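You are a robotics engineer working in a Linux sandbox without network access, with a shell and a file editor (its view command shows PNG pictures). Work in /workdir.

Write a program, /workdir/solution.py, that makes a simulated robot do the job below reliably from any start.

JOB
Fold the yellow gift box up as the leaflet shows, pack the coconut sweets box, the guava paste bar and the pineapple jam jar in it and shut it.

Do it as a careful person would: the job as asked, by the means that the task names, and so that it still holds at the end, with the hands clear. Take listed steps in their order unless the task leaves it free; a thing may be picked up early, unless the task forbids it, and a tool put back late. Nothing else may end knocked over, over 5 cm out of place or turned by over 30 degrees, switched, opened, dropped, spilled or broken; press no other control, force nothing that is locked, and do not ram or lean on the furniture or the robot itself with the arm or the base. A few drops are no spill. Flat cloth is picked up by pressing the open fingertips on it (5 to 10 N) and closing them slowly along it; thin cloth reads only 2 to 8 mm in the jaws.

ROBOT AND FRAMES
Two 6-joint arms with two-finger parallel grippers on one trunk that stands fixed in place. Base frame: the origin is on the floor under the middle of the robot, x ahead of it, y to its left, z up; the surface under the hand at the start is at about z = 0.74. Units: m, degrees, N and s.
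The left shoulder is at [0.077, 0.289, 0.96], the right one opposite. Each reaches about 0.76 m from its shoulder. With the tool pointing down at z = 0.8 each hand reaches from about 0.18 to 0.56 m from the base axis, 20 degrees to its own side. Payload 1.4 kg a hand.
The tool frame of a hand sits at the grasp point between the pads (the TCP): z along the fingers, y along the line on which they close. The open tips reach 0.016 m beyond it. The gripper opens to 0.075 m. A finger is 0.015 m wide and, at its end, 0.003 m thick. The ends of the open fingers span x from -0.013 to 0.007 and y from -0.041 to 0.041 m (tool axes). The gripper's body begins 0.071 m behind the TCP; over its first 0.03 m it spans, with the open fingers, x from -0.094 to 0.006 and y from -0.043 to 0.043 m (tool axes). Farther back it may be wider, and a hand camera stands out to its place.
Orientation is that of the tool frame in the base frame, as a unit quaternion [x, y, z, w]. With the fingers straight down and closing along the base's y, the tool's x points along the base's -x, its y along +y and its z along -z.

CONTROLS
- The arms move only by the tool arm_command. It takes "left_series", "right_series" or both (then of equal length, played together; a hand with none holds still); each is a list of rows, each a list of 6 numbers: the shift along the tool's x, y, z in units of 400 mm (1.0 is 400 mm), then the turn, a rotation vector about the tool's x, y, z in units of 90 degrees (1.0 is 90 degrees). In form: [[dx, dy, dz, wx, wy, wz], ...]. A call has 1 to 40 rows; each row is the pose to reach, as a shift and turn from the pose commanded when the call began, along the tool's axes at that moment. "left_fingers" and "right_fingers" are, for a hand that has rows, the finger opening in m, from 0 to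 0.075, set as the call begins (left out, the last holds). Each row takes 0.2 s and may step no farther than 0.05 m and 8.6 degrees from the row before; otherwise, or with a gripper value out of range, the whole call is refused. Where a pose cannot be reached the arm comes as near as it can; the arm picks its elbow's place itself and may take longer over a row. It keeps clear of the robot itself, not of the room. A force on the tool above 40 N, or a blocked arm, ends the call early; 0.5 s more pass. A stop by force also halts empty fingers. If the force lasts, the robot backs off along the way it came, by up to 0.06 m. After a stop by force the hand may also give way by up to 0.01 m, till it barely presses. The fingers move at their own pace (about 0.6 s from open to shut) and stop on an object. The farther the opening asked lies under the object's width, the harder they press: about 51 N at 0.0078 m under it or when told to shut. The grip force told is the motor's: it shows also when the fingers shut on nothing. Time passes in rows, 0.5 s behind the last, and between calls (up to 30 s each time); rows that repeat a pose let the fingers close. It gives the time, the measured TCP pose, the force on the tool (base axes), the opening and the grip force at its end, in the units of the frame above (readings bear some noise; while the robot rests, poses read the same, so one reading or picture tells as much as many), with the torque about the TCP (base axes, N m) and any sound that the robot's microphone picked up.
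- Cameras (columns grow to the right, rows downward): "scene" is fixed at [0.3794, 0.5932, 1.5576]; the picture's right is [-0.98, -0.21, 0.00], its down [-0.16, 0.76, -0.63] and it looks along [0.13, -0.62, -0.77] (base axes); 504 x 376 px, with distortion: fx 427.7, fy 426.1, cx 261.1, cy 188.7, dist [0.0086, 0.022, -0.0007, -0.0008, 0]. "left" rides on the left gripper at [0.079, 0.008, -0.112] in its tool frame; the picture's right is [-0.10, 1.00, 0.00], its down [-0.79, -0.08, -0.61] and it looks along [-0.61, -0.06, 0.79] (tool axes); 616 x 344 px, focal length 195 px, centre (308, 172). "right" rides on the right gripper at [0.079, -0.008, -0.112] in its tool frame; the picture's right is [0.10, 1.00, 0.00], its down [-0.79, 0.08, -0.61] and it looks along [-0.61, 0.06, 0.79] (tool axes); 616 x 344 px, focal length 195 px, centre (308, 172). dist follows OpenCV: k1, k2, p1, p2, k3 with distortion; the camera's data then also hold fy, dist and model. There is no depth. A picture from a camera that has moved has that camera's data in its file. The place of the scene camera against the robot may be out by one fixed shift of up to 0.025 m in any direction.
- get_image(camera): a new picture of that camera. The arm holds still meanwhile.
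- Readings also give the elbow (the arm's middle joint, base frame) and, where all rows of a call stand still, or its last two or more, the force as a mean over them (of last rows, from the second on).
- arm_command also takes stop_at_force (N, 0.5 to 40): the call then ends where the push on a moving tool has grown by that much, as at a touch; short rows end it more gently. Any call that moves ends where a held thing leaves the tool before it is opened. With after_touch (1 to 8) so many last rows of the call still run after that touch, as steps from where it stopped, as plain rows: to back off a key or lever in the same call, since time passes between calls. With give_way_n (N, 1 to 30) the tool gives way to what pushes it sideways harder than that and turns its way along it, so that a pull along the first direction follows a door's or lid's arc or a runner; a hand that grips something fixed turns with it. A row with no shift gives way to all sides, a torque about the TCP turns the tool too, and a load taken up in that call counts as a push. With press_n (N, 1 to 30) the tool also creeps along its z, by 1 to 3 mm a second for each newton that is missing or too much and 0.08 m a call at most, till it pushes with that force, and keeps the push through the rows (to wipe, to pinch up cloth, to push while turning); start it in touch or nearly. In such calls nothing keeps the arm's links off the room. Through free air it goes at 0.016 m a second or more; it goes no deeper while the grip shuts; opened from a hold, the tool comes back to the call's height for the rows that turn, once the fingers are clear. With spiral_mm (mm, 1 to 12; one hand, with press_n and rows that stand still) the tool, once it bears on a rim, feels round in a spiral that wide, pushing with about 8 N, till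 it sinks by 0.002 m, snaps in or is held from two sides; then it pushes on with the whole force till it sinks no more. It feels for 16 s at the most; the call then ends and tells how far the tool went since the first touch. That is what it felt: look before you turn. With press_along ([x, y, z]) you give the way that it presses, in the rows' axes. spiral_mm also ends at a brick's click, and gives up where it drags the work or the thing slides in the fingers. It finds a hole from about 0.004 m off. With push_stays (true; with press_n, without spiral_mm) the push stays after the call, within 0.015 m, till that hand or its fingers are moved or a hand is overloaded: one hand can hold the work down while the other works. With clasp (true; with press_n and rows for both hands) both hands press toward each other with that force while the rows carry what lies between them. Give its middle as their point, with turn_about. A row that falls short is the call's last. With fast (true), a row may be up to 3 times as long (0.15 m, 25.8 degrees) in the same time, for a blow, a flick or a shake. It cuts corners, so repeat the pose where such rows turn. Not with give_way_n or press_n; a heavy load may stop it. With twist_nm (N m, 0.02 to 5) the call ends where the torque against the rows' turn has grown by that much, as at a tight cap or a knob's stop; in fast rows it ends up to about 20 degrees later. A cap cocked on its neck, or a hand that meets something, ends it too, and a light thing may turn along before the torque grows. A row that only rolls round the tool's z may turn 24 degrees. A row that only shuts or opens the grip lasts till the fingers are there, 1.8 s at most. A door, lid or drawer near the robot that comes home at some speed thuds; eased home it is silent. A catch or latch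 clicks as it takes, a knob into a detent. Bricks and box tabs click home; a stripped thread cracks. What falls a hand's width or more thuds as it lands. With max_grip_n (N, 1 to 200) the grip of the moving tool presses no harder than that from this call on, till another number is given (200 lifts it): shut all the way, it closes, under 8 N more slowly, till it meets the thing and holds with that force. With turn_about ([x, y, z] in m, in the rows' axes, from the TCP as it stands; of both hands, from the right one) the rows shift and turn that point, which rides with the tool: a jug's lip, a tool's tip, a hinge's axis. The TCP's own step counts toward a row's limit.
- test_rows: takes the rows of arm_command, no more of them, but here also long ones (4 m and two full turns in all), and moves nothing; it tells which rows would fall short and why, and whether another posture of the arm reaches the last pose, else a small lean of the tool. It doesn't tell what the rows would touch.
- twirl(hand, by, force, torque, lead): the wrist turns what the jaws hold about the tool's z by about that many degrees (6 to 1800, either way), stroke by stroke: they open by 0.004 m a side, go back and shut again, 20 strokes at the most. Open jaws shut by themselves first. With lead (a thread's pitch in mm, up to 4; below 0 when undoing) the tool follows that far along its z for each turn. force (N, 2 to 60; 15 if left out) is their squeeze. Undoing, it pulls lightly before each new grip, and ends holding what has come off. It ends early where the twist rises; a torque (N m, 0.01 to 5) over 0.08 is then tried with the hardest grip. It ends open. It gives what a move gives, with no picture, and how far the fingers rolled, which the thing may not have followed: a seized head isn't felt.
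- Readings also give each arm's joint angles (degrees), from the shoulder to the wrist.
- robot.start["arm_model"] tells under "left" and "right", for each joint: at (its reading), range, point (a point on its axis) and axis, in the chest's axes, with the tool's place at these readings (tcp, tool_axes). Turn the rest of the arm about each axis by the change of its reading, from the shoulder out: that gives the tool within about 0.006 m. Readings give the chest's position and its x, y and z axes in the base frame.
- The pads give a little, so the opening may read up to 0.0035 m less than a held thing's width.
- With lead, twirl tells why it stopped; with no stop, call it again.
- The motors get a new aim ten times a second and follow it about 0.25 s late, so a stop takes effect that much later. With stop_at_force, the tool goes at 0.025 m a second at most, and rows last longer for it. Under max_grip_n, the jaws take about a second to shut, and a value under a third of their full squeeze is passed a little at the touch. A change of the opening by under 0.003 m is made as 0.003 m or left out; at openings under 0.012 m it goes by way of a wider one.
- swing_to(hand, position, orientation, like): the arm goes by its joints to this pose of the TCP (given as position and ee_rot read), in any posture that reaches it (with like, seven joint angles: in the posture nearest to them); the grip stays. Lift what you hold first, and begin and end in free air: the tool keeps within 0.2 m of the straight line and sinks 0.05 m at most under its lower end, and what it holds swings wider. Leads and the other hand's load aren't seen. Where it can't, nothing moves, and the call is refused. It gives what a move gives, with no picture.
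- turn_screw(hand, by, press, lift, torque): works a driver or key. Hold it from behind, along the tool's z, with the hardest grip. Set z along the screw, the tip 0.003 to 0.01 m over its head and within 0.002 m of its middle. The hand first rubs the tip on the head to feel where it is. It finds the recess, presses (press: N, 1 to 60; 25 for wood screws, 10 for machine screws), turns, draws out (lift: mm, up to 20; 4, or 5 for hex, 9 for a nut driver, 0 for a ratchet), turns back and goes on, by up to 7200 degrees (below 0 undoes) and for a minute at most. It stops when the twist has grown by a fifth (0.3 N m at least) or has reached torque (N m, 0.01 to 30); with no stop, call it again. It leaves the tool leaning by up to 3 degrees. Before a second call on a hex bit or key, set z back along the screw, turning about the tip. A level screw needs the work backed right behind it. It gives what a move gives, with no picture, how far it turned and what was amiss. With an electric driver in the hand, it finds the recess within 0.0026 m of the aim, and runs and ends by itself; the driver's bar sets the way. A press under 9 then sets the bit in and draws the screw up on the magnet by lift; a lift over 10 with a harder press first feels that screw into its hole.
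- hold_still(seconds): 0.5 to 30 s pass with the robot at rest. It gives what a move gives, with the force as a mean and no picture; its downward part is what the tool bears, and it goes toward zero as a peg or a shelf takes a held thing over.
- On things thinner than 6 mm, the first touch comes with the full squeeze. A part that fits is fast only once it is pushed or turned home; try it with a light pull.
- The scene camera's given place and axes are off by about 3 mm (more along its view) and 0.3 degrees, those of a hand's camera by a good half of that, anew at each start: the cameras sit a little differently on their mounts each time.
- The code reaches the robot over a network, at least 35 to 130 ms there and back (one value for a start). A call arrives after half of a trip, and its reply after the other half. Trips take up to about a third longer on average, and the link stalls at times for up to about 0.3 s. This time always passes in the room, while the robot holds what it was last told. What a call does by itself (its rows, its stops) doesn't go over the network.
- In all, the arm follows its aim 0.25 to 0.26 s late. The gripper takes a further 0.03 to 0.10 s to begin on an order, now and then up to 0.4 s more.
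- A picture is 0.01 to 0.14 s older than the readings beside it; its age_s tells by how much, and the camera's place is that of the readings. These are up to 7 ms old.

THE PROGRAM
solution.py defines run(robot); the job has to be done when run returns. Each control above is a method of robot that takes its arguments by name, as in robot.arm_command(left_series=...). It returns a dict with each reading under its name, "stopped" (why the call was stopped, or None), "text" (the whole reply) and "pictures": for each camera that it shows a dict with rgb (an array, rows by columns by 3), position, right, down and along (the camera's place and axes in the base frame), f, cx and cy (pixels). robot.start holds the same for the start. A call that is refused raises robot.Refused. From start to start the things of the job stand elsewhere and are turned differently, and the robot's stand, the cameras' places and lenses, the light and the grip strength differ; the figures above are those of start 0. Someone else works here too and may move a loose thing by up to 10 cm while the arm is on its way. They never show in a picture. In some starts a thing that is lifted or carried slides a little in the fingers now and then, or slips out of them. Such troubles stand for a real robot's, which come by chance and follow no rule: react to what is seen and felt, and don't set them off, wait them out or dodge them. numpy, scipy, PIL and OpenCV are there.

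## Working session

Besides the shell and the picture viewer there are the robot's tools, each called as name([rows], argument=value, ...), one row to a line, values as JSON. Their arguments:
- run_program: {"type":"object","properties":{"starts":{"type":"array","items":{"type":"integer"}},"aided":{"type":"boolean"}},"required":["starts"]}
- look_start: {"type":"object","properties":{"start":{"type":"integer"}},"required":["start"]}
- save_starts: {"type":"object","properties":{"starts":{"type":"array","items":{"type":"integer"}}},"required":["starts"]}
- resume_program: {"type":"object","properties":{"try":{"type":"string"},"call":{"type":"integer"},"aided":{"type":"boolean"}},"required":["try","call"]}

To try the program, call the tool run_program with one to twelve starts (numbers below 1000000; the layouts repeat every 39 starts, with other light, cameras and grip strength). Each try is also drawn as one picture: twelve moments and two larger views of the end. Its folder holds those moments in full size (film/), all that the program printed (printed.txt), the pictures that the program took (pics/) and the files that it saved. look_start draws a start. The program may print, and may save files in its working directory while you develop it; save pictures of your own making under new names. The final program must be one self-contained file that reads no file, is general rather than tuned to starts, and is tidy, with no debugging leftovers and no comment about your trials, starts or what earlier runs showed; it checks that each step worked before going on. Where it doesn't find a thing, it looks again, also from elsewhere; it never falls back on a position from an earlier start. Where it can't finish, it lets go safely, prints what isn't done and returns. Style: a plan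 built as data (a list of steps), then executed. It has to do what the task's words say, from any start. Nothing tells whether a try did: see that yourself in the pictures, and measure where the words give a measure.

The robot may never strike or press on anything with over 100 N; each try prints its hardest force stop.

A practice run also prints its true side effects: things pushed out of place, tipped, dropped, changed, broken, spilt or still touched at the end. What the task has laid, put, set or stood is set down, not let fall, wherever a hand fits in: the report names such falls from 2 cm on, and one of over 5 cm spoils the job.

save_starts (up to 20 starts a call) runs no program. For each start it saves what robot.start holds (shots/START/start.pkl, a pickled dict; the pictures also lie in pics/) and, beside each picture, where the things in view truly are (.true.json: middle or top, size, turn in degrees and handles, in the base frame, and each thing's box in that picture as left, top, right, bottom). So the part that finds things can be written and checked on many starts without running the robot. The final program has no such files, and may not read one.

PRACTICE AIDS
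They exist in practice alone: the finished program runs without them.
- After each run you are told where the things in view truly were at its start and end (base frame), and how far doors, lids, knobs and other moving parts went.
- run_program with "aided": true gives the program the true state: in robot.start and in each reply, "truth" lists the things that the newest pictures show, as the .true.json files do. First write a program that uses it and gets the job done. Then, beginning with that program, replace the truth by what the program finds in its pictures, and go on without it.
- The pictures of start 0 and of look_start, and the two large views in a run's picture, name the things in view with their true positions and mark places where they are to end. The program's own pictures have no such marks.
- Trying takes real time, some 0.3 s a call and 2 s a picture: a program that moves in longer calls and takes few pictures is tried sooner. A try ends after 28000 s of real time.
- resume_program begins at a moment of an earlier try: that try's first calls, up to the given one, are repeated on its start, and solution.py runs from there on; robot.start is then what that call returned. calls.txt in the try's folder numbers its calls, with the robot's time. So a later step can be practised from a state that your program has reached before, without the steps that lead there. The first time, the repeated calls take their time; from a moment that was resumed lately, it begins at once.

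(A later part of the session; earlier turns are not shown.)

run_program(starts=[289,290,291,292,293,294,295,296,297,298,299,300])

```text
start 289: the program ran to its end; ended at 1006 s after 633 calls; force stops 0; side effects: none; picture: runs/116_start289/film.png
truly, at the start (base frame, m): yellow gift box middle [0.446, 0.136, 0.741], turned -96.0 degrees; coconut sweets box middle [0.603, -0.176, 0.765], turned -56.0 degrees; yellow gift box inside top [0.45, 0.135, 0.743], turned -96.0 degrees; guava paste bar middle [0.531, -0.22, 0.762], turned -56.0 degrees; pineapple jam jar middle [0.461, -0.263, 0.769], turned -59.0 degrees; yellow gift box front wall middle [0.365, 0.145, 0.741], turned to 0.0 degrees (shut 90.0, open 0.0); yellow gift box right front ear middle [0.353, 0.026, 0.741], turned to -0.0 degrees (shut 90.0, open 0.0); yellow gift box right outer wall middle [0.433, 0.012, 0.741], turned to -0.0 degrees (shut 90.0, open 0.0); yellow gift box left front ear middle [0.379, 0.263, 0.741], turned to -0.0 degrees (shut 90.0, open 0.0); yellow gift box right wall top middle [0.43, -0.016, 0.741], turned to 0.0 degrees (shut 90.0, open 0.0); yellow gift box right inner wall middle [0.426, -0.044, 0.741], turned to 0.0 degrees (shut 90.0, open 0.0); yellow gift box left outer wall middle [0.459, 0.259, 0.741], turned to -0.0 degrees (shut 90.0, open 0.0); yellow gift box back wall middle [0.528, 0.127, 0.741], turned to -0.0 degrees (shut 90.0, open 0.0); yellow gift box right back ear middle [0.513, 0.008, 0.741], turned to 0.0 degrees (shut 90.0, open 0.0); yellow gift box left wall top middle [0.463, 0.288, 0.741], turned to 0.0 degrees (shut 90.0, open 0.0); yellow gift box left inner wall middle [0.466, 0.316, 0.741], turned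 to 0.0 degrees (shut 90.0, open 0.0)
truly, at the end (base frame, m): yellow gift box left wall top middle [0.35, 0.198, 0.793], turned to 81.8 degrees (shut 90.0, open 0.0); yellow gift box left outer wall middle [0.347, 0.2, 0.767], turned to 89.5 degrees (shut 90.0, open 0.0); yellow gift box left inner wall middle [0.352, 0.195, 0.768], turned to 97.3 degrees (shut 90.0, open 0.0); yellow gift box left lid wing middle [0.355, 0.192, 0.772], turned to 88.8 degrees (shut 90.0, open 0.0); sweets board middle [0.532, -0.22, 0.745], turned -59.0 degrees; yellow gift box lid middle [0.416, 0.13, 0.79], turned to 90.9 degrees (shut 90.0, open 0.0); yellow gift box back wall middle [0.456, 0.169, 0.767], turned to 91.4 degrees (shut 90.0, open 0.0); yellow gift box tuck flap middle [0.378, 0.092, 0.766], turned to 88.7 degrees (shut 90.0, open 0.0); yellow gift box front wall middle [0.376, 0.09, 0.767], turned to 89.0 degrees (shut 90.0, open 0.0); yellow gift box right wall top middle [0.483, 0.062, 0.793], turned to 81.3 degrees (shut 90.0, open 0.0); yellow gift box right outer wall middle [0.485, 0.059, 0.767], turned to 89.5 degrees (shut 90.0, open 0.0); yellow gift box right inner wall middle [0.48, 0.064, 0.768], turned to 97.8 degrees (shut 90.0, open 0.0)
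truly, parts that move: yellow gift box front wall turns from 90 (shut) to 0 (open) degrees: 0 at the start, 0 to 95.7 on the way, 89 at the end; yellow gift box right front ear turns from 90 (shut) to 0 (open) degrees: -0 at the start, -0 to 158.3 on the way, 89.5 at the end; yellow gift box right outer wall turns from 90 (shut) to 0 (open) degrees: -0 at the start, -0.9 to 90.5 on the way, 89.5 at the end; yellow gift box left front ear turns from 90 (shut) to 0 (open) degrees: -0 at the start, -0 to 161.6 on the way, 89.5 at the end; yellow gift box right wall top turns from 90 (shut) to 0 (open) degrees: 0 at the start, 0 to 98.7 on the way, 81.3 at the end; yellow gift box right inner wall turns from 90 (shut) to 0 (open) degrees: 0 at the start, 0 to 105.6 on the way, 97.8 at the end; yellow gift box left outer wall turns from 90 (shut) to 0 (open) degrees: -0 at the start, -0 to 90.5 on the way, 89.5 at the end; yellow gift box back wall turns from 90 (shut) to 0 (open) degrees: -0 at the start, -0 to 144.8 on the way, 91.4 at the end
pack the pineapple jam jar: the move was stopped: stopped in row 8 (right hand): the held thing left the tool; the commanded pose is now the measured one
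15 FAIL n456 t720  
END 633 1005.6 lid est 101.3

start 290: the program ran to its end; ended at 1003 s after 630 calls; force stops 0; side effects: none; picture: runs/116_start290/film.png
truly, at the start (base frame, m): yellow gift box middle [0.416, 0.129, 0.741], turned -75.0 degrees; coconut sweets box middle [0.608, -0.208, 0.765], turned -94.0 degrees; yellow gift box inside top [0.419, 0.13, 0.743], turned -75.0 degrees; guava paste bar middle [0.524, -0.198, 0.762], turned -94.0 degrees; pineapple jam jar middle [0.442, -0.187, 0.769], turned -97.0 degrees; yellow gift box front wall middle [0.337, 0.107, 0.741], turned to 0.0 degrees (shut 90.0, open 0.0); yellow gift box right front ear middle [0.369, -0.008, 0.741], turned to -0.0 degrees (shut 90.0, open 0.0); yellow gift box right inner wall middle [0.464, -0.046, 0.741], turned to 0.0 degrees (shut 90.0, open 0.0); sweets board middle [0.524, -0.198, 0.745], turned -97.0 degrees; yellow gift box left front ear middle [0.306, 0.222, 0.741], turned to -0.0 degrees (shut 90.0, open 0.0); yellow gift box right wall top middle [0.456, -0.019, 0.741], turned to 0.0 degrees (shut 90.0, open 0.0); yellow gift box right outer wall middle [0.448, 0.009, 0.741], turned to -0.0 degrees (shut 90.0, open 0.0); yellow gift box left outer wall middle [0.383, 0.248, 0.741], turned to -0.0 degrees (shut 90.0, open 0.0); yellow gift box left wall top middle [0.375, 0.276, 0.741], turned to 0.0 degrees (shut 90.0, open 0.0); yellow gift box back wall middle [0.495, 0.15, 0.741], turned to -0.0 degrees (shut 90.0, open 0.0); yellow gift box left inner wall middle [0.368, 0.303, 0.741], turned to 0.0 degrees (shut 90.0, open 0.0)
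truly, at the end (base frame, m): yellow gift box left wall top middle [0.353, 0.192, 0.793], turned to 80.9 degrees (shut 90.0, open 0.0); yellow gift box left outer wall middle [0.35, 0.195, 0.767], turned to 89.5 degrees (shut 90.0, open 0.0); yellow gift box left inner wall middle [0.355, 0.189, 0.769], turned to 98.2 degrees (shut 90.0, open 0.0); sweets board middle [0.524, -0.197, 0.745], turned -97.0 degrees; yellow gift box lid middle [0.417, 0.122, 0.79], turned to 91.0 degrees (shut 90.0, open 0.0); yellow gift box back wall middle [0.458, 0.16, 0.767], turned to 91.4 degrees (shut 90.0, open 0.0); yellow gift box front wall middle [0.375, 0.084, 0.767], turned to 89.1 degrees (shut 90.0, open 0.0); yellow gift box right wall top middle [0.482, 0.052, 0.793], turned to 80.7 degrees (shut 90.0, open 0.0); yellow gift box right outer wall middle [0.484, 0.05, 0.767], turned to 89.5 degrees (shut 90.0, open 0.0); yellow gift box right inner wall middle [0.479, 0.055, 0.769], turned to 98.4 degrees (shut 90.0, open 0.0)
truly, parts that move: yellow gift box front wall turns from 90 (shut) to 0 (open) degrees: 0 at the start, 0 to 95.7 on the way, 89.1 at the end; yellow gift box right front ear turns from 90 (shut) to 0 (open) degrees: -0 at the start, -0 to 159 on the way, 89.5 at the end; yellow gift box right inner wall turns from 90 (shut) to 0 (open) degrees: 0 at the start, 0 to 111.2 on the way, 98.4 at the end; yellow gift box left front ear turns from 90 (shut) to 0 (open) degrees: -0 at the start, -0 to 160.1 on the way, 89.5 at the end; yellow gift box right wall top turns from 90 (shut) to 0 (open) degrees: 0 at the start, 0 to 98.5 on the way, 80.7 at the end; yellow gift box right outer wall turns from 90 (shut) to 0 (open) degrees: -0 at the start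, -0.6 to 90.5 on the way, 89.5 at the end; yellow gift box left outer wall turns from 90 (shut) to 0 (open) degrees: -0 at the start, -0 to 90.5 on the way, 89.5 at the end; yellow gift box left wall top turns from 90 (shut) to 0 (open) degrees: 0 at the start, 0 to 97.5 on the way, 80.9 at the end
END 630 1002.8 lid est 101.2

start 291: the program ran to its end; ended at 935 s after 628 calls; force stops 0; side effects: none; picture: runs/116_start291/film.png
truly, at the start (base frame, m): yellow gift box middle [0.401, 0.148, 0.741], turned -86.0 degrees; coconut sweets box middle [0.559, -0.246, 0.765], turned -106.0 degrees; yellow gift box inside top [0.405, 0.148, 0.743], turned -86.0 degrees; guava paste bar middle [0.478, -0.218, 0.762], turned -106.0 degrees; pineapple jam jar middle [0.401, -0.191, 0.769], turned -109.0 degrees; yellow gift box front wall middle [0.32, 0.142, 0.741], turned to -0.0 degrees (shut 90.0, open 0.0); yellow gift box right front ear middle [0.329, 0.023, 0.741], turned to -0.0 degrees (shut 90.0, open 0.0); yellow gift box right inner wall middle [0.414, -0.033, 0.741], turned to 0.0 degrees (shut 90.0, open 0.0); yellow gift box right wall top middle [0.412, -0.005, 0.741], turned to 0.0 degrees (shut 90.0, open 0.0); yellow gift box right outer wall middle [0.41, 0.024, 0.741], turned to -0.0 degrees (shut 90.0, open 0.0); yellow gift box left front ear middle [0.313, 0.261, 0.741], turned to -0.0 degrees (shut 90.0, open 0.0); sweets board middle [0.478, -0.218, 0.745], turned -109.0 degrees; yellow gift box left outer wall middle [0.393, 0.271, 0.741], turned to 0.0 degrees (shut 90.0, open 0.0); yellow gift box back wall middle [0.483, 0.154, 0.741], turned to -0.0 degrees (shut 90.0, open 0.0); yellow gift box right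 back ear middle [0.49, 0.034, 0.741], turned to 0.0 degrees (shut 90.0, open 0.0); yellow gift box left wall top middle [0.391, 0.3, 0.741], turned to 0.0 degrees (shut 90.0, open 0.0)
truly, at the end (base frame, m): yellow gift box left wall top middle [0.349, 0.197, 0.793], turned to 80.2 degrees (shut 90.0, open 0.0); yellow gift box left outer wall middle [0.346, 0.199, 0.767], turned to 89.5 degrees (shut 90.0, open 0.0); yellow gift box left inner wall middle [0.351, 0.194, 0.769], turned to 98.9 degrees (shut 90.0, open 0.0); sweets board middle [0.478, -0.218, 0.745], turned -109.0 degrees; yellow gift box lid middle [0.415, 0.128, 0.79], turned to 90.9 degrees (shut 90.0, open 0.0); yellow gift box back wall middle [0.455, 0.167, 0.767], turned to 91.5 degrees (shut 90.0, open 0.0); yellow gift box front wall middle [0.373, 0.089, 0.767], turned to 89.0 degrees (shut 90.0, open 0.0); yellow gift box right wall top middle [0.48, 0.059, 0.793], turned to 80.0 degrees (shut 90.0, open 0.0); yellow gift box right outer wall middle [0.483, 0.057, 0.767], turned to 89.5 degrees (shut 90.0, open 0.0); yellow gift box right inner wall middle [0.478, 0.062, 0.769], turned to 99.1 degrees (shut 90.0, open 0.0)
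truly, parts that move: yellow gift box front wall turns from 90 (shut) to 0 (open) degrees: -0 at the start, -0 to 93.6 on the way, 89 at the end; yellow gift box right front ear turns from 90 (shut) to 0 (open) degrees: -0 at the start, -0 to 157.1 on the way, 89.5 at the end; yellow gift box right inner wall turns from 90 (shut) to 0 (open) degrees: 0 at the start, 0 to 109.8 on the way, 99.1 at the end; yellow gift box right wall top turns from 90 (shut) to 0 (open) degrees: 0 at the start, 0 to 98.9 on the way, 80 at the end; yellow gift box right outer wall turns from 90 (shut) to 0 (open) degrees: -0 at the start, -0.6 to 90.5 on the way, 89.5 at the end; yellow gift box left front ear turns from 90 (shut) to 0 (open) degrees: -0 at the start, -0 to 159.2 on the way, 89.5 at the end; yellow gift box left outer wall turns from 90 (shut) to 0 (open) degrees: 0 at the start, 0 to 90.5 on the way, 89.5 at the end; yellow gift box back wall turns from 90 (shut) to 0 (open) degrees: -0 at the start, -0 to 148 on the way, 91.5 at the end
END 628 934.4 lid est 100.8

start 292: the program ran to its end; ended at 950 s after 599 calls; force stops 0; side effects: none; picture: runs/116_start292/film.png
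truly, at the start (base frame, m): yellow gift box middle [0.417, 0.146, 0.741], turned -101.0 degrees; coconut sweets box middle [0.605, -0.256, 0.765], turned -109.0 degrees; yellow gift box inside top [0.421, 0.145, 0.743], turned -101.0 degrees; guava paste bar middle [0.526, -0.224, 0.762], turned -109.0 degrees; pineapple jam jar middle [0.45, -0.193, 0.769], turned -112.0 degrees; yellow gift box right front ear middle [0.315, 0.045, 0.741], turned to -0.0 degrees (shut 90.0, open 0.0); yellow gift box front wall middle [0.337, 0.162, 0.741], turned to 0.0 degrees (shut 90.0, open 0.0); yellow gift box right outer wall middle [0.393, 0.025, 0.741], turned to -0.0 degrees (shut 90.0, open 0.0); yellow gift box right wall top middle [0.387, -0.004, 0.741], turned to 0.0 degrees (shut 90.0, open 0.0); yellow gift box right inner wall middle [0.381, -0.032, 0.741], turned to 0.0 degrees (shut 90.0, open 0.0); yellow gift box left front ear middle [0.362, 0.279, 0.741], turned to -0.0 degrees (shut 90.0, open 0.0); yellow gift box right back ear middle [0.473, 0.013, 0.741], turned to 0.0 degrees (shut 90.0, open 0.0); yellow gift box back wall middle [0.498, 0.13, 0.741], turned to -0.0 degrees (shut 90.0, open 0.0); yellow gift box left outer wall middle [0.442, 0.268, 0.741], turned to -0.0 degrees (shut 90.0, open 0.0); yellow gift box left wall top middle [0.448, 0.296, 0.741], turned to 0.0 degrees (shut 90.0, open 0.0); yellow gift box left back ear middle [0.52, 0.247, 0.741], turned to 0.0 degrees (shut 90.0, open 0.0)
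truly, at the end (base frame, m): yellow gift box left wall top middle [0.346, 0.198, 0.793], turned to 80.5 degrees (shut 90.0, open 0.0); yellow gift box left outer wall middle [0.344, 0.2, 0.767], turned to 89.5 degrees (shut 90.0, open 0.0); yellow gift box left inner wall middle [0.349, 0.195, 0.769], turned to 98.6 degrees (shut 90.0, open 0.0); sweets board middle [0.526, -0.224, 0.745], turned -112.0 degrees; yellow gift box lid middle [0.413, 0.13, 0.79], turned to 90.9 degrees (shut 90.0, open 0.0); yellow gift box back wall middle [0.453, 0.169, 0.767], turned to 91.4 degrees (shut 90.0, open 0.0); yellow gift box front wall middle [0.372, 0.09, 0.767], turned to 89.1 degrees (shut 90.0, open 0.0); yellow gift box right wall top middle [0.48, 0.062, 0.793], turned to 80.4 degrees (shut 90.0, open 0.0); yellow gift box right outer wall middle [0.482, 0.06, 0.767], turned to 89.5 degrees (shut 90.0, open 0.0); yellow gift box right inner wall middle [0.477, 0.065, 0.769], turned to 98.6 degrees (shut 90.0, open 0.0)
truly, parts that move: yellow gift box right front ear turns from 90 (shut) to 0 (open) degrees: -0 at the start, -0 to 158 on the way, 89.5 at the end; yellow gift box front wall turns from 90 (shut) to 0 (open) degrees: 0 at the start, 0 to 96.4 on the way, 89.1 at the end; yellow gift box right outer wall turns from 90 (shut) to 0 (open) degrees: -0 at the start, -0.6 to 90.5 on the way, 89.5 at the end; yellow gift box right wall top turns from 90 (shut) to 0 (open) degrees: 0 at the start, 0 to 98.5 on the way, 80.4 at the end; yellow gift box right inner wall turns from 90 (shut) to 0 (open) degrees: 0 at the start, 0 to 101 on the way, 98.6 at the end; yellow gift box left front ear turns from 90 (shut) to 0 (open) degrees: -0 at the start,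 -0 to 159.4 on the way, 89.5 at the end; yellow gift box right back ear turns from 90 (shut) to 0 (open) degrees: 0 at the start, -28 to 153.1 on the way, 89.5 at the end; yellow gift box back wall turns from 90 (shut) to 0 (open) degrees: -0 at the start, -0 to 148.1 on the way, 91.4 at the end
END 599 949.5 lid est 87.7

start 293: the program ran to its end; ended at 966 s after 621 calls; force stops 0; side effects: none; picture: runs/116_start293/film.png
truly, at the start (base frame, m): yellow gift box middle [0.426, 0.13, 0.741], turned -88.0 degrees; coconut sweets box middle [0.584, -0.19, 0.765], turned -61.0 degrees; yellow gift box inside top [0.43, 0.13, 0.743], turned -88.0 degrees; guava paste bar middle [0.508, -0.228, 0.762], turned -61.0 degrees; pineapple jam jar middle [0.434, -0.264, 0.769], turned -64.0 degrees; yellow gift box front wall middle [0.344, 0.127, 0.741], turned to 0.0 degrees (shut 90.0, open 0.0); yellow gift box right front ear middle [0.35, 0.007, 0.741], turned to -0.0 degrees (shut 90.0, open 0.0); yellow gift box left front ear middle [0.34, 0.246, 0.741], turned to -0.0 degrees (shut 90.0, open 0.0); yellow gift box right outer wall middle [0.431, 0.006, 0.741], turned to -0.0 degrees (shut 90.0, open 0.0); yellow gift box left outer wall middle [0.421, 0.254, 0.741], turned to -0.0 degrees (shut 90.0, open 0.0); yellow gift box right wall top middle [0.432, -0.023, 0.741], turned to 0.0 degrees (shut 90.0, open 0.0); yellow gift box right inner wall middle [0.433, -0.051, 0.741], turned to 0.0 degrees (shut 90.0, open 0.0); yellow gift box left wall top middle [0.419, 0.283, 0.741], turned to 0.0 degrees (shut 90.0, open 0.0); yellow gift box back wall middle [0.508, 0.134, 0.741], turned to -0.0 degrees (shut 90.0, open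 0.0); yellow gift box left inner wall middle [0.418, 0.311, 0.741], turned to 0.0 degrees (shut 90.0, open 0.0); yellow gift box right back ear middle [0.511, 0.014, 0.741], turned to 0.0 degrees (shut 90.0, open 0.0)
truly, at the end (base frame, m): yellow gift box left wall top middle [0.352, 0.194, 0.793], turned to 80.1 degrees (shut 90.0, open 0.0); yellow gift box left outer wall middle [0.349, 0.196, 0.767], turned to 89.5 degrees (shut 90.0, open 0.0); yellow gift box left inner wall middle [0.354, 0.191, 0.769], turned to 99.0 degrees (shut 90.0, open 0.0); yellow gift box left lid wing middle [0.357, 0.188, 0.772], turned to 88.8 degrees (shut 90.0, open 0.0); sweets board middle [0.508, -0.228, 0.745], turned -64.0 degrees; yellow gift box lid middle [0.42, 0.127, 0.79], turned to 90.8 degrees (shut 90.0, open 0.0); yellow gift box back wall middle [0.459, 0.167, 0.767], turned to 91.5 degrees (shut 90.0, open 0.0); yellow gift box tuck flap middle [0.382, 0.088, 0.766], turned to 88.7 degrees (shut 90.0, open 0.0); yellow gift box front wall middle [0.379, 0.086, 0.767], turned to 89.0 degrees (shut 90.0, open 0.0); yellow gift box right wall top middle [0.487, 0.06, 0.793], turned to 79.9 degrees (shut 90.0, open 0.0); yellow gift box right outer wall middle [0.489, 0.058, 0.767], turned to 89.5 degrees (shut 90.0, open 0.0); yellow gift box right inner wall middle [0.484, 0.063, 0.769], turned to 99.2 degrees (shut 90.0, open 0.0)
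truly, parts that move: yellow gift box front wall turns from 90 (shut) to 0 (open) degrees: 0 at the start, 0 to 94.6 on the way, 89 at the end; yellow gift box right front ear turns from 90 (shut) to 0 (open) degrees: -0 at the start, -0 to 157.9 on the way, 89.5 at the end; yellow gift box left front ear turns from 90 (shut) to 0 (open) degrees: -0 at the start, -0 to 160 on the way, 89.5 at the end; yellow gift box right outer wall turns from 90 (shut) to 0 (open) degrees: -0 at the start, -0.5 to 90.5 on the way, 89.5 at the end; yellow gift box left outer wall turns from 90 (shut) to 0 (open) degrees: -0 at the start, -0 to 90.5 on the way, 89.5 at the end; yellow gift box right wall top turns from 90 (shut) to 0 (open) degrees: 0 at the start, 0 to 98.9 on the way, 79.9 at the end; yellow gift box right inner wall turns from 90 (shut) to 0 (open) degrees: 0 at the start, 0 to 110.1 on the way, 99.2 at the end; yellow gift box left wall top turns from 90 (shut) to 0 (open) degrees: 0 at the start, 0 to 98.2 on the way, 80.1 at the end
END 621 965.8 lid est 101.3

start 294: the program ran to its end; ended at 933 s after 618 calls; force stops 0; side effects: none; picture: runs/116_start294/film.png
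truly, at the start (base frame, m): yellow gift box middle [0.421, 0.146, 0.741], turned -74.0 degrees; coconut sweets box middle [0.571, -0.232, 0.765], turned -89.0 degrees; yellow gift box inside top [0.425, 0.147, 0.743], turned -74.0 degrees; guava paste bar middle [0.486, -0.229, 0.762], turned -89.0 degrees; pineapple jam jar middle [0.404, -0.226, 0.769], turned -92.0 degrees; yellow gift box front wall middle [0.343, 0.123, 0.741], turned to 0.0 degrees (shut 90.0, open 0.0); yellow gift box right front ear middle [0.377, 0.009, 0.741], turned to -0.0 degrees (shut 90.0, open 0.0); yellow gift box left front ear middle [0.31, 0.238, 0.741], turned to -0.0 degrees (shut 90.0, open 0.0); sweets board middle [0.486, -0.229, 0.745], turned -92.0 degrees; yellow gift box right outer wall middle [0.456, 0.027, 0.741], turned to -0.0 degrees (shut 90.0, open 0.0); yellow gift box right wall top middle [0.464, 0.0, 0.741], turned to 0.0 degrees (shut 90.0, open 0.0); yellow gift box left outer wall middle [0.386, 0.265, 0.741], turned to -0.0 degrees (shut 90.0, open 0.0); yellow gift box back wall middle [0.5, 0.169, 0.741], turned to -0.0 degrees (shut 90.0, open 0.0); yellow gift box right inner wall middle [0.472, -0.028, 0.741], turned to 0.0 degrees (shut 90.0, open 0.0); yellow gift box left wall top middle [0.378, 0.293, 0.741], turned to 0.0 degrees (shut 90.0, open 0.0); yellow gift box right back ear middle [0.532, 0.054, 0.741], turned to 0.0 degrees (shut 90.0, open 0.0)
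truly, at the end (base frame, m): yellow gift box left wall top middle [0.352, 0.19, 0.793], turned to 81.6 degrees (shut 90.0, open 0.0); yellow gift box left outer wall middle [0.35, 0.192, 0.767], turned to 89.5 degrees (shut 90.0, open 0.0); yellow gift box left inner wall middle [0.355, 0.187, 0.768], turned to 97.5 degrees (shut 90.0, open 0.0); sweets board middle [0.486, -0.229, 0.745], turned -92.0 degrees; yellow gift box lid middle [0.418, 0.121, 0.79], turned to 90.9 degrees (shut 90.0, open 0.0); yellow gift box front wall middle [0.377, 0.082, 0.767], turned to 89.0 degrees (shut 90.0, open 0.0); yellow gift box right wall top middle [0.484, 0.052, 0.793], turned to 81.3 degrees (shut 90.0, open 0.0); yellow gift box right outer wall middle [0.486, 0.05, 0.767], turned to 89.5 degrees (shut 90.0, open 0.0); yellow gift box right inner wall middle [0.482, 0.055, 0.769], turned to 97.8 degrees (shut 90.0, open 0.0)
truly, parts that move: yellow gift box front wall turns from 90 (shut) to 0 (open) degrees: 0 at the start, 0 to 94.8 on the way, 89 at the end; yellow gift box right front ear turns from 90 (shut) to 0 (open) degrees: -0 at the start, -0 to 155.5 on the way, 89.5 at the end; yellow gift box left front ear turns from 90 (shut) to 0 (open) degrees: -0 at the start, -0 to 157.9 on the way, 89.5 at the end; yellow gift box right outer wall turns from 90 (shut) to 0 (open) degrees: -0 at the start, -0.8 to 90.5 on the way, 89.5 at the end; yellow gift box right wall top turns from 90 (shut) to 0 (open) degrees: 0 at the start, 0 to 99.3 on the way, 81.3 at the end; yellow gift box left outer wall turns from 90 (shut) to 0 (open) degrees: -0 at the start, -0 to 90.5 on the way, 89.5 at the end; yellow gift box back wall turns from 90 (shut) to 0 (open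) degrees: -0 at the start, -0.1 to 148.6 on the way, 91.4 at the end; yellow gift box right inner wall turns from 90 (shut) to 0 (open) degrees: 0 at the start, 0 to 109.8 on the way, 97.8 at the end
END 618 932.4 lid est 102.2

start 295: the program ran to its end; ended at 943 s after 628 calls; force stops 0; side effects: none; picture: runs/116_start295/film.png
truly, at the start (base frame, m): yellow gift box middle [0.48, 0.163, 0.741], turned -60.0 degrees; coconut sweets box middle [0.601, -0.206, 0.765], turned -74.0 degrees; yellow gift box inside top [0.484, 0.165, 0.743], turned -60.0 degrees; guava paste bar middle [0.518, -0.225, 0.762], turned -74.0 degrees; pineapple jam jar middle [0.438, -0.244, 0.769], turned -77.0 degrees; yellow gift box front wall middle [0.409, 0.122, 0.741], turned to 0.0 degrees (shut 90.0, open 0.0); yellow gift box left front ear middle [0.351, 0.227, 0.741], turned to -0.0 degrees (shut 90.0, open 0.0); sweets board middle [0.518, -0.225, 0.745], turned -77.0 degrees; yellow gift box right front ear middle [0.47, 0.019, 0.741], turned to -0.0 degrees (shut 90.0, open 0.0); yellow gift box left outer wall middle [0.419, 0.27, 0.741], turned to -0.0 degrees (shut 90.0, open 0.0); yellow gift box left wall top middle [0.405, 0.296, 0.741], turned to 0.0 degrees (shut 90.0, open 0.0); yellow gift box left inner wall middle [0.391, 0.32, 0.741], turned to 0.0 degrees (shut 90.0, open 0.0); yellow gift box right inner wall middle [0.57, 0.005, 0.741], turned to 0.0 degrees (shut 90.0, open 0.0); yellow gift box right outer wall middle [0.542, 0.055, 0.741], turned to -0.0 degrees (shut 90.0, open 0.0); yellow gift box right wall top middle [0.556, 0.03, 0.741], turned to 0.0 degrees (shut 90.0, open 0.0); yellow gift box back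 wall middle [0.552, 0.203, 0.741], turned to -0.0 degrees (shut 90.0, open 0.0)
truly, at the end (base frame, m): yellow gift box left wall top middle [0.346, 0.195, 0.793], turned to 83.0 degrees (shut 90.0, open 0.0); yellow gift box left outer wall middle [0.343, 0.197, 0.767], turned to 89.5 degrees (shut 90.0, open 0.0); yellow gift box left inner wall middle [0.348, 0.192, 0.768], turned to 96.1 degrees (shut 90.0, open 0.0); yellow gift box left lid wing middle [0.351, 0.189, 0.772], turned to 90.0 degrees (shut 90.0, open 0.0); sweets board middle [0.518, -0.225, 0.745], turned -77.0 degrees; yellow gift box lid middle [0.413, 0.127, 0.79], turned to 90.7 degrees (shut 90.0, open 0.0); yellow gift box back wall middle [0.452, 0.166, 0.767], turned to 91.4 degrees (shut 90.0, open 0.0); yellow gift box front wall middle [0.372, 0.087, 0.767], turned to 89.1 degrees (shut 90.0, open 0.0); yellow gift box right wall top middle [0.479, 0.059, 0.793], turned to 80.1 degrees (shut 90.0, open 0.0); yellow gift box right outer wall middle [0.481, 0.056, 0.767], turned to 89.5 degrees (shut 90.0, open 0.0); yellow gift box right lid wing middle [0.473, 0.064, 0.772], turned to 88.8 degrees (shut 90.0, open 0.0); yellow gift box right inner wall middle [0.476, 0.061, 0.769], turned to 98.9 degrees (shut 90.0, open 0.0)
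truly, parts that move: yellow gift box front wall turns from 90 (shut) to 0 (open) degrees: 0 at the start, 0 to 96 on the way, 89.1 at the end; yellow gift box left front ear turns from 90 (shut) to 0 (open) degrees: -0 at the start, -0 to 159.5 on the way, 89.5 at the end; yellow gift box right front ear turns from 90 (shut) to 0 (open) degrees: -0 at the start, -0 to 153 on the way, 89.5 at the end; yellow gift box left outer wall turns from 90 (shut) to 0 (open) degrees: -0 at the start, -0 to 90.5 on the way, 89.5 at the end; yellow gift box left wall top turns from 90 (shut) to 0 (open) degrees: 0 at the start, 0 to 99 on the way, 83 at the end; yellow gift box left inner wall turns from 90 (shut) to 0 (open) degrees: 0 at the start, 0 to 109 on the way, 96.1 at the end; yellow gift box right inner wall turns from 90 (shut) to 0 (open) degrees: 0 at the start, 0 to 109.4 on the way, 98.9 at the end; yellow gift box right outer wall turns from 90 (shut) to 0 (open) degrees: -0 at the start, -0.7 to 90.5 on the way, 89.5 at the end
END 628 942.7 lid est 102.9

start 296: the program ran to its end; ended at 933 s after 610 calls; force stops 0; side effects: none; picture: runs/116_start296/film.png
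truly, at the start (base frame, m): yellow gift box middle [0.411, 0.146, 0.741], turned -108.0 degrees; coconut sweets box middle [0.587, -0.215, 0.765], turned -93.0 degrees; yellow gift box inside top [0.415, 0.145, 0.743], turned -108.0 degrees; guava paste bar middle [0.503, -0.207, 0.762], turned -93.0 degrees; pineapple jam jar middle [0.421, -0.199, 0.769], turned -96.0 degrees; yellow gift box right inner wall middle [0.356, -0.026, 0.741], turned to 0.0 degrees (shut 90.0, open 0.0); yellow gift box right front ear middle [0.298, 0.057, 0.741], turned to -0.0 degrees (shut 90.0, open 0.0); yellow gift box front wall middle [0.333, 0.171, 0.741], turned to 0.0 degrees (shut 90.0, open 0.0); yellow gift box right wall top middle [0.365, 0.001, 0.741], turned to 0.0 degrees (shut 90.0, open 0.0); yellow gift box right outer wall middle [0.373, 0.028, 0.741], turned to -0.0 degrees (shut 90.0, open 0.0); yellow gift box right back ear middle [0.452, 0.008, 0.741], turned to 0.0 degrees (shut 90.0, open 0.0); sweets board middle [0.503, -0.207, 0.745], turned -96.0 degrees; yellow gift box back wall middle [0.489, 0.121, 0.741], turned to -0.0 degrees (shut 90.0, open 0.0); yellow gift box left front ear middle [0.37, 0.285, 0.741], turned to -0.0 degrees (shut 90.0, open 0.0); yellow gift box left outer wall middle [0.448, 0.264, 0.741], turned to -0.0 degrees (shut 90.0, open 0.0); yellow gift box left wall top middle [0.457, 0.292, 0.741], turned to 0.0 degrees (shut 90.0, open 0.0)
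truly, at the end (base frame, m): yellow gift box left wall top middle [0.35, 0.194, 0.793], turned to 81.2 degrees (shut 90.0, open 0.0); yellow gift box left outer wall middle [0.347, 0.196, 0.767], turned to 89.5 degrees (shut 90.0, open 0.0); yellow gift box left inner wall middle [0.352, 0.191, 0.769], turned to 97.9 degrees (shut 90.0, open 0.0); sweets board middle [0.503, -0.207, 0.745], turned -96.0 degrees; yellow gift box lid middle [0.416, 0.126, 0.79], turned to 90.9 degrees (shut 90.0, open 0.0); yellow gift box front wall middle [0.375, 0.086, 0.767], turned to 89.0 degrees (shut 90.0, open 0.0); yellow gift box right wall top middle [0.483, 0.058, 0.793], turned to 80.4 degrees (shut 90.0, open 0.0); yellow gift box right outer wall middle [0.485, 0.055, 0.767], turned to 89.5 degrees (shut 90.0, open 0.0); yellow gift box right lid wing middle [0.475, 0.065, 0.772], turned to 99.3 degrees (shut 90.0, open 0.0); yellow gift box right inner wall middle [0.48, 0.06, 0.769], turned to 98.7 degrees (shut 90.0, open 0.0)
truly, parts that move: yellow gift box right inner wall turns from 90 (shut) to 0 (open) degrees: 0 at the start, 0 to 110.7 on the way, 98.7 at the end; yellow gift box right front ear turns from 90 (shut) to 0 (open) degrees: -0 at the start, -0 to 154.3 on the way, 89.5 at the end; yellow gift box front wall turns from 90 (shut) to 0 (open) degrees: 0 at the start, 0 to 95.7 on the way, 89 at the end; yellow gift box right wall top turns from 90 (shut) to 0 (open) degrees: 0 at the start, 0 to 98.7 on the way, 80.4 at the end; yellow gift box right outer wall turns from 90 (shut) to 0 (open) degrees: -0 at the start, -0.8 to 90.5 on the way, 89.5 at the end; yellow gift box right back ear turns from 90 (shut) to 0 (open) degrees: 0 at the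 start, -32.5 to 156.2 on the way, 89.5 at the end; yellow gift box back wall turns from 90 (shut) to 0 (open) degrees: -0 at the start, -0 to 149.1 on the way, 91.4 at the end; yellow gift box left front ear turns from 90 (shut) to 0 (open) degrees: -0 at the start, -0 to 159.9 on the way, 89.5 at the end
END 610 933.0 lid est 101.3

start 297: the program ran to its end; ended at 961 s after 636 calls; force stops 0; side effects: none; picture: runs/116_start297/film.png
truly, at the start (base frame, m): yellow gift box middle [0.474, 0.082, 0.741], turned -70.0 degrees; coconut sweets box middle [0.565, -0.184, 0.765], turned -64.0 degrees; yellow gift box inside top [0.477, 0.083, 0.743], turned -70.0 degrees; guava paste bar middle [0.487, -0.218, 0.762], turned -64.0 degrees; pineapple jam jar middle [0.412, -0.25, 0.769], turned -67.0 degrees; yellow gift box front wall middle [0.397, 0.054, 0.741], turned to 0.0 degrees (shut 90.0, open 0.0); yellow gift box left front ear middle [0.358, 0.167, 0.741], turned to -0.0 degrees (shut 90.0, open 0.0); yellow gift box right front ear middle [0.438, -0.058, 0.741], turned to -0.0 degrees (shut 90.0, open 0.0); yellow gift box left outer wall middle [0.432, 0.199, 0.741], turned to -0.0 degrees (shut 90.0, open 0.0); yellow gift box left wall top middle [0.422, 0.226, 0.741], turned to 0.0 degrees (shut 90.0, open 0.0); yellow gift box left inner wall middle [0.413, 0.252, 0.741], turned to 0.0 degrees (shut 90.0, open 0.0); sweets board middle [0.487, -0.218, 0.745], turned -67.0 degrees; yellow gift box right outer wall middle [0.515, -0.035, 0.741], turned to -0.0 degrees (shut 90.0, open 0.0); yellow gift box right wall top middle [0.525, -0.062, 0.741], turned to 0.0 degrees (shut 90.0, open 0.0); yellow gift box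 back wall middle [0.551, 0.109, 0.741], turned to -0.0 degrees (shut 90.0, open 0.0); yellow gift box right inner wall middle [0.535, -0.089, 0.741], turned to 0.0 degrees (shut 90.0, open 0.0)
truly, at the end (base frame, m): yellow gift box left wall top middle [0.346, 0.191, 0.793], turned to 82.8 degrees (shut 90.0, open 0.0); yellow gift box left outer wall middle [0.344, 0.193, 0.767], turned to 89.5 degrees (shut 90.0, open 0.0); yellow gift box left inner wall middle [0.349, 0.188, 0.768], turned to 96.3 degrees (shut 90.0, open 0.0); yellow gift box left lid wing middle [0.352, 0.184, 0.772], turned to 90.8 degrees (shut 90.0, open 0.0); sweets board middle [0.487, -0.218, 0.745], turned -67.0 degrees; yellow gift box lid middle [0.412, 0.122, 0.79], turned to 90.9 degrees (shut 90.0, open 0.0); yellow gift box back wall middle [0.452, 0.16, 0.767], turned to 91.4 degrees (shut 90.0, open 0.0); yellow gift box front wall middle [0.37, 0.082, 0.767], turned to 89.1 degrees (shut 90.0, open 0.0); yellow gift box right wall top middle [0.476, 0.052, 0.793], turned to 79.9 degrees (shut 90.0, open 0.0); yellow gift box right outer wall middle [0.479, 0.049, 0.767], turned to 89.5 degrees (shut 90.0, open 0.0); yellow gift box right inner wall middle [0.474, 0.055, 0.769], turned to 99.2 degrees (shut 90.0, open 0.0)
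truly, parts that move: yellow gift box front wall turns from 90 (shut) to 0 (open) degrees: 0 at the start, 0 to 95.4 on the way, 89.1 at the end; yellow gift box left front ear turns from 90 (shut) to 0 (open) degrees: -0 at the start, -0 to 159.2 on the way, 89.5 at the end; yellow gift box right front ear turns from 90 (shut) to 0 (open) degrees: -0 at the start, -0 to 148 on the way, 89.5 at the end; yellow gift box left outer wall turns from 90 (shut) to 0 (open) degrees: -0 at the start, -0 to 90.5 on the way, 89.5 at the end; yellow gift box left wall top turns from 90 (shut) to 0 (open) degrees: 0 at the start, 0 to 99.1 on the way, 82.8 at the end; yellow gift box left inner wall turns from 90 (shut) to 0 (open) degrees: 0 at the start, 0 to 109.7 on the way, 96.3 at the end; yellow gift box right outer wall turns from 90 (shut) to 0 (open) degrees: -0 at the start, -0.6 to 90.5 on the way, 89.5 at the end; yellow gift box right wall top turns from 90 (shut) to 0 (open) degrees: 0 at the start, 0 to 98.7 on the way, 79.9 at the end
END 636 960.3 lid est 101.3

start 298: the program ran to its end; ended at 940 s after 624 calls; force stops 0; side effects: none; picture: runs/116_start298/film.png
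truly, at the start (base frame, m): yellow gift box middle [0.465, 0.149, 0.741], turned -78.0 degrees; coconut sweets box middle [0.609, -0.231, 0.765], turned -102.0 degrees; yellow gift box inside top [0.468, 0.15, 0.743], turned -78.0 degrees; guava paste bar middle [0.527, -0.209, 0.762], turned -102.0 degrees; pineapple jam jar middle [0.448, -0.188, 0.769], turned -105.0 degrees; yellow gift box front wall middle [0.385, 0.132, 0.741], turned to 0.0 degrees (shut 90.0, open 0.0); yellow gift box left front ear middle [0.36, 0.249, 0.741], turned to -0.0 degrees (shut 90.0, open 0.0); yellow gift box left outer wall middle [0.438, 0.27, 0.741], turned to -0.0 degrees (shut 90.0, open 0.0); yellow gift box left wall top middle [0.432, 0.298, 0.741], turned to 0.0 degrees (shut 90.0, open 0.0); yellow gift box right front ear middle [0.411, 0.015, 0.741], turned to -0.0 degrees (shut 90.0, open 0.0); yellow gift box left inner wall middle [0.426, 0.326, 0.741], turned to 0.0 degrees (shut 90.0, open 0.0); yellow gift box back wall middle [0.545, 0.166, 0.741], turned to -0.0 degrees (shut 90.0, open 0.0); yellow gift box right outer wall middle [0.491, 0.028, 0.741], turned to -0.0 degrees (shut 90.0, open 0.0); yellow gift box left back ear middle [0.518, 0.283, 0.741], turned to 0.0 degrees (shut 90.0, open 0.0); yellow gift box right wall top middle [0.497, -0.001, 0.741], turned to 0.0 degrees (shut 90.0, open 0.0); yellow gift box right back ear middle [0.569, 0.049, 0.741], turned to 0.0 degrees (shut 90.0, open 0.0)
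truly, at the end (base frame, m): yellow gift box left wall top middle [0.347, 0.195, 0.793], turned to 81.2 degrees (shut 90.0, open 0.0); yellow gift box left outer wall middle [0.344, 0.197, 0.767], turned to 89.5 degrees (shut 90.0, open 0.0); yellow gift box left inner wall middle [0.349, 0.192, 0.769], turned to 97.9 degrees (shut 90.0, open 0.0); sweets board middle [0.527, -0.209, 0.745], turned -105.0 degrees; yellow gift box lid middle [0.413, 0.126, 0.79], turned to 90.7 degrees (shut 90.0, open 0.0); yellow gift box tuck flap middle [0.374, 0.089, 0.766], turned to 89.1 degrees (shut 90.0, open 0.0); yellow gift box front wall middle [0.371, 0.087, 0.767], turned to 89.1 degrees (shut 90.0, open 0.0); yellow gift box right wall top middle [0.478, 0.057, 0.793], turned to 80.0 degrees (shut 90.0, open 0.0); yellow gift box right outer wall middle [0.481, 0.055, 0.767], turned to 89.5 degrees (shut 90.0, open 0.0); yellow gift box right inner wall middle [0.476, 0.06, 0.769], turned to 99.1 degrees (shut 90.0, open 0.0)
truly, parts that move: yellow gift box front wall turns from 90 (shut) to 0 (open) degrees: 0 at the start, 0 to 94 on the way, 89.1 at the end; yellow gift box left front ear turns from 90 (shut) to 0 (open) degrees: -0 at the start, -0 to 158.4 on the way, 89.5 at the end; yellow gift box left outer wall turns from 90 (shut) to 0 (open) degrees: -0 at the start, -0 to 90.5 on the way, 89.5 at the end; yellow gift box left wall top turns from 90 (shut) to 0 (open) degrees: 0 at the start, 0 to 98.4 on the way, 81.2 at the end; yellow gift box right front ear turns from 90 (shut) to 0 (open) degrees: -0 at the start, -0 to 152.8 on the way, 89.5 at the end; yellow gift box left inner wall turns from 90 (shut) to 0 (open) degrees: 0 at the start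, 0 to 110.3 on the way, 97.9 at the end; yellow gift box back wall turns from 90 (shut) to 0 (open) degrees: -0 at the start, -0 to 148.1 on the way, 91.4 at the end; yellow gift box right outer wall turns from 90 (shut) to 0 (open) degrees: -0 at the start, -0.5 to 90.5 on the way, 89.5 at the end
END 624 939.4 lid est 87.7

start 299: the program ran to its end; ended at 1015 s after 647 calls; force stops 0; side effects: none; picture: runs/116_start299/film.png
truly, at the start (base frame, m): yellow gift box middle [0.446, 0.146, 0.741], turned -67.0 degrees; coconut sweets box middle [0.582, -0.188, 0.765], turned -85.0 degrees; yellow gift box inside top [0.45, 0.147, 0.743], turned -67.0 degrees; guava paste bar middle [0.497, -0.192, 0.762], turned -85.0 degrees; pineapple jam jar middle [0.415, -0.195, 0.769], turned -88.0 degrees; yellow gift box front wall middle [0.371, 0.114, 0.741], turned to 0.0 degrees (shut 90.0, open 0.0); yellow gift box left front ear middle [0.325, 0.224, 0.741], turned to -0.0 degrees (shut 90.0, open 0.0); yellow gift box right front ear middle [0.418, 0.004, 0.741], turned to -0.0 degrees (shut 90.0, open 0.0); sweets board middle [0.497, -0.192, 0.745], turned -88.0 degrees; yellow gift box left outer wall middle [0.397, 0.26, 0.741], turned to -0.0 degrees (shut 90.0, open 0.0); yellow gift box right outer wall middle [0.494, 0.032, 0.741], turned to -0.0 degrees (shut 90.0, open 0.0); yellow gift box left wall top middle [0.386, 0.286, 0.741], turned to 0.0 degrees (shut 90.0, open 0.0); yellow gift box right wall top middle [0.506, 0.005, 0.741], turned to 0.0 degrees (shut 90.0, open 0.0); yellow gift box left inner wall middle [0.375, 0.312, 0.741], turned to 0.0 degrees (shut 90.0, open 0.0); yellow gift box back wall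 middle [0.521, 0.178, 0.741], turned to -0.0 degrees (shut 90.0, open 0.0); yellow gift box right inner wall middle [0.517, -0.021, 0.741], turned to 0.0 degrees (shut 90.0, open 0.0)
truly, at the end (base frame, m): yellow gift box left wall top middle [0.343, 0.191, 0.793], turned to 81.3 degrees (shut 90.0, open 0.0); yellow gift box left outer wall middle [0.34, 0.193, 0.767], turned to 89.5 degrees (shut 90.0, open 0.0); yellow gift box left inner wall middle [0.345, 0.188, 0.769], turned to 97.9 degrees (shut 90.0, open 0.0); yellow gift box left lid wing middle [0.349, 0.184, 0.772], turned to 92.8 degrees (shut 90.0, open 0.0); sweets board middle [0.497, -0.192, 0.745], turned -88.0 degrees; yellow gift box lid middle [0.409, 0.123, 0.79], turned to 91.1 degrees (shut 90.0, open 0.0); yellow gift box back wall middle [0.449, 0.162, 0.767], turned to 91.3 degrees (shut 90.0, open 0.0); yellow gift box front wall middle [0.368, 0.083, 0.767], turned to 89.1 degrees (shut 90.0, open 0.0); yellow gift box right wall top middle [0.476, 0.055, 0.793], turned to 80.6 degrees (shut 90.0, open 0.0); yellow gift box right outer wall middle [0.478, 0.052, 0.767], turned to 89.5 degrees (shut 90.0, open 0.0); yellow gift box right inner wall middle [0.473, 0.057, 0.769], turned to 98.5 degrees (shut 90.0, open 0.0)
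truly, parts that move: yellow gift box front wall turns from 90 (shut) to 0 (open) degrees: 0 at the start, 0 to 95.9 on the way, 89.1 at the end; yellow gift box left front ear turns from 90 (shut) to 0 (open) degrees: -0 at the start, -0 to 159.4 on the way, 89.5 at the end; yellow gift box right front ear turns from 90 (shut) to 0 (open) degrees: -0 at the start, -0 to 153.5 on the way, 89.5 at the end; yellow gift box left outer wall turns from 90 (shut) to 0 (open) degrees: -0 at the start, -0 to 90.5 on the way, 89.5 at the end; yellow gift box right outer wall turns from 90 (shut) to 0 (open) degrees: -0 at the start, -0.5 to 90.5 on the way, 89.5 at the end; yellow gift box left wall top turns from 90 (shut) to 0 (open) degrees: 0 at the start, 0 to 98.6 on the way, 81.3 at the end; yellow gift box right wall top turns from 90 (shut) to 0 (open) degrees: 0 at the start, 0 to 98.5 on the way, 80.6 at the end; yellow gift box left inner wall turns from 90 (shut) to 0 (open) degrees: 0 at the start, 0 to 111.4 on the way, 97.9 at the end
END 647 1014.6 lid est 100.9

start 300: the program ran to its end; ended at 990 s after 650 calls; force stops 0; side effects: none; picture: runs/116_start300/film.png
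truly, at the start (base frame, m): yellow gift box middle [0.459, 0.102, 0.741], turned -95.0 degrees; coconut sweets box middle [0.598, -0.167, 0.765], turned -58.0 degrees; yellow gift box inside top [0.463, 0.101, 0.743], turned -95.0 degrees; guava paste bar middle [0.524, -0.208, 0.762], turned -58.0 degrees; pineapple jam jar middle [0.452, -0.249, 0.769], turned -61.0 degrees; yellow gift box right inner wall middle [0.442, -0.079, 0.741], turned to 0.0 degrees (shut 90.0, open 0.0); yellow gift box right wall top middle [0.444, -0.05, 0.741], turned to 0.0 degrees (shut 90.0, open 0.0); yellow gift box right front ear middle [0.367, -0.01, 0.741], turned to -0.0 degrees (shut 90.0, open 0.0); sweets board middle [0.524, -0.208, 0.745], turned -61.0 degrees; yellow gift box right outer wall middle [0.447, -0.022, 0.741], turned to -0.0 degrees (shut 90.0, open 0.0); yellow gift box front wall middle [0.377, 0.11, 0.741], turned to 0.0 degrees (shut 90.0, open 0.0); yellow gift box right back ear middle [0.528, -0.025, 0.741], turned to 0.0 degrees (shut 90.0, open 0.0); yellow gift box left front ear middle [0.39, 0.228, 0.741], turned to -0.0 degrees (shut 90.0, open 0.0); yellow gift box left outer wall middle [0.47, 0.225, 0.741], turned to -0.0 degrees (shut 90.0, open 0.0); yellow gift box right lid wing middle [0.612, -0.019, 0.741], turned to 0.0 degrees (shut 90.0, open 0.0); yellow gift box left wall top middle [0.473, 0.254, 0.741], turned to 0.0 degrees (shut 90.0, open 0.0)
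truly, at the end (base frame, m): yellow gift box left wall top middle [0.362, 0.192, 0.793], turned to 81.0 degrees (shut 90.0, open 0.0); yellow gift box left outer wall middle [0.359, 0.195, 0.767], turned to 89.5 degrees (shut 90.0, open 0.0); yellow gift box left inner wall middle [0.364, 0.189, 0.769], turned to 98.1 degrees (shut 90.0, open 0.0); sweets board middle [0.524, -0.208, 0.745], turned -61.0 degrees; yellow gift box lid middle [0.428, 0.124, 0.79], turned to 91.0 degrees (shut 90.0, open 0.0); yellow gift box front wall middle [0.387, 0.084, 0.767], turned to 89.1 degrees (shut 90.0, open 0.0); yellow gift box right wall top middle [0.494, 0.055, 0.793], turned to 79.8 degrees (shut 90.0, open 0.0); yellow gift box right outer wall middle [0.496, 0.053, 0.767], turned to 89.5 degrees (shut 90.0, open 0.0); yellow gift box right inner wall middle [0.491, 0.058, 0.769], turned to 99.3 degrees (shut 90.0, open 0.0)
truly, parts that move: yellow gift box right inner wall turns from 90 (shut) to 0 (open) degrees: 0 at the start, 0 to 106.6 on the way, 99.3 at the end; yellow gift box right wall top turns from 90 (shut) to 0 (open) degrees: 0 at the start, 0 to 99.1 on the way, 79.8 at the end; yellow gift box right front ear turns from 90 (shut) to 0 (open) degrees: -0 at the start, -0 to 154.8 on the way, 89.5 at the end; yellow gift box right outer wall turns from 90 (shut) to 0 (open) degrees: -0 at the start, -0.4 to 90.5 on the way, 89.5 at the end; yellow gift box front wall turns from 90 (shut) to 0 (open) degrees: 0 at the start, 0 to 95.9 on the way, 89.1 at the end; yellow gift box right back ear turns from 90 (shut) to 0 (open) degrees: 0 at the start, -17.3 to 153 on the way, 89.5 at the end; yellow gift box left front ear turns from 90 (shut)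 to 0 (open) degrees: -0 at the start, -0 to 160.4 on the way, 89.5 at the end; yellow gift box left outer wall turns from 90 (shut) to 0 (open) degrees: -0 at the start, -0 to 90.6 on the way, 89.5 at the end
END 650 989.5 lid est 104.5
```

```bash
cd /workdir && cat y11.py; grep -hv -e ' ok ' -e gauge -e 'held thing left' runs/116_*/detail.txt | cut -c1-120 | head -50
```

```text
import glob,cv2,numpy as np,os,sys
packed,end=[],[]
for d in sorted(glob.glob('runs/%s_*'%sys.argv[1])):
    P=sorted(glob.glob(d+'/pics/*.png')); N=[(int(os.path.basename(p).split('_')[0]),os.path.basename(p).split('_')[1][:-4]) for p in P]
    k=[i for i in range(3,len(N)) if [c for _,c in N[i-3:i+1]]==['left','right','scene','right'] and N[i][0]-N[i-3][0]==3]
    im=cv2.imread(P[k[-1]])[0:230,140:476]; cv2.putText(im,d[-3:],(4,16),0,.55,(255,0,255),2); packed.append(cv2.resize(im,None,fx=1.25,fy=1.25))
    im=cv2.imread(P[-3])[0:230,100:516]; cv2.putText(im,d[-3:],(4,16),0,.55,(255,0,255),2); end.append(im)
for ims,n in ((packed,'v/a.png'),(end,'v/b.png')):
    ims+= [ims[0]*0]*(-len(ims)%4); cv2.imwrite(n,np.vstack([np.hstack(ims[i:i+4]) for i in range(0,len(ims),4)]))
15 FAIL n456 t720  
   search 479 pine 0.59 None
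   search 394 coco 0.53 None
   search 396 coco 0.12 None
   search 398 coco 0.09 None
   search 400 coco 0.37 None
   fit 451 pine 0.57 None
   fit 417 guav 0.51 None
   fit 417 guav 0.44 None
   fit 417 guav 0.54 None
   fit 417 guav 0.40 None
   fit 417 guav 0.45 None
   search 410 coco 0.37 None
   search 412 coco 0.12 None
   search 414 coco 0.10 None
   search 416 coco 0.29 None
   search 423 coco 0.52 None
   search 425 coco 0.31 None
   search 427 coco 0.08 None
   search 429 coco 0.19 None
```

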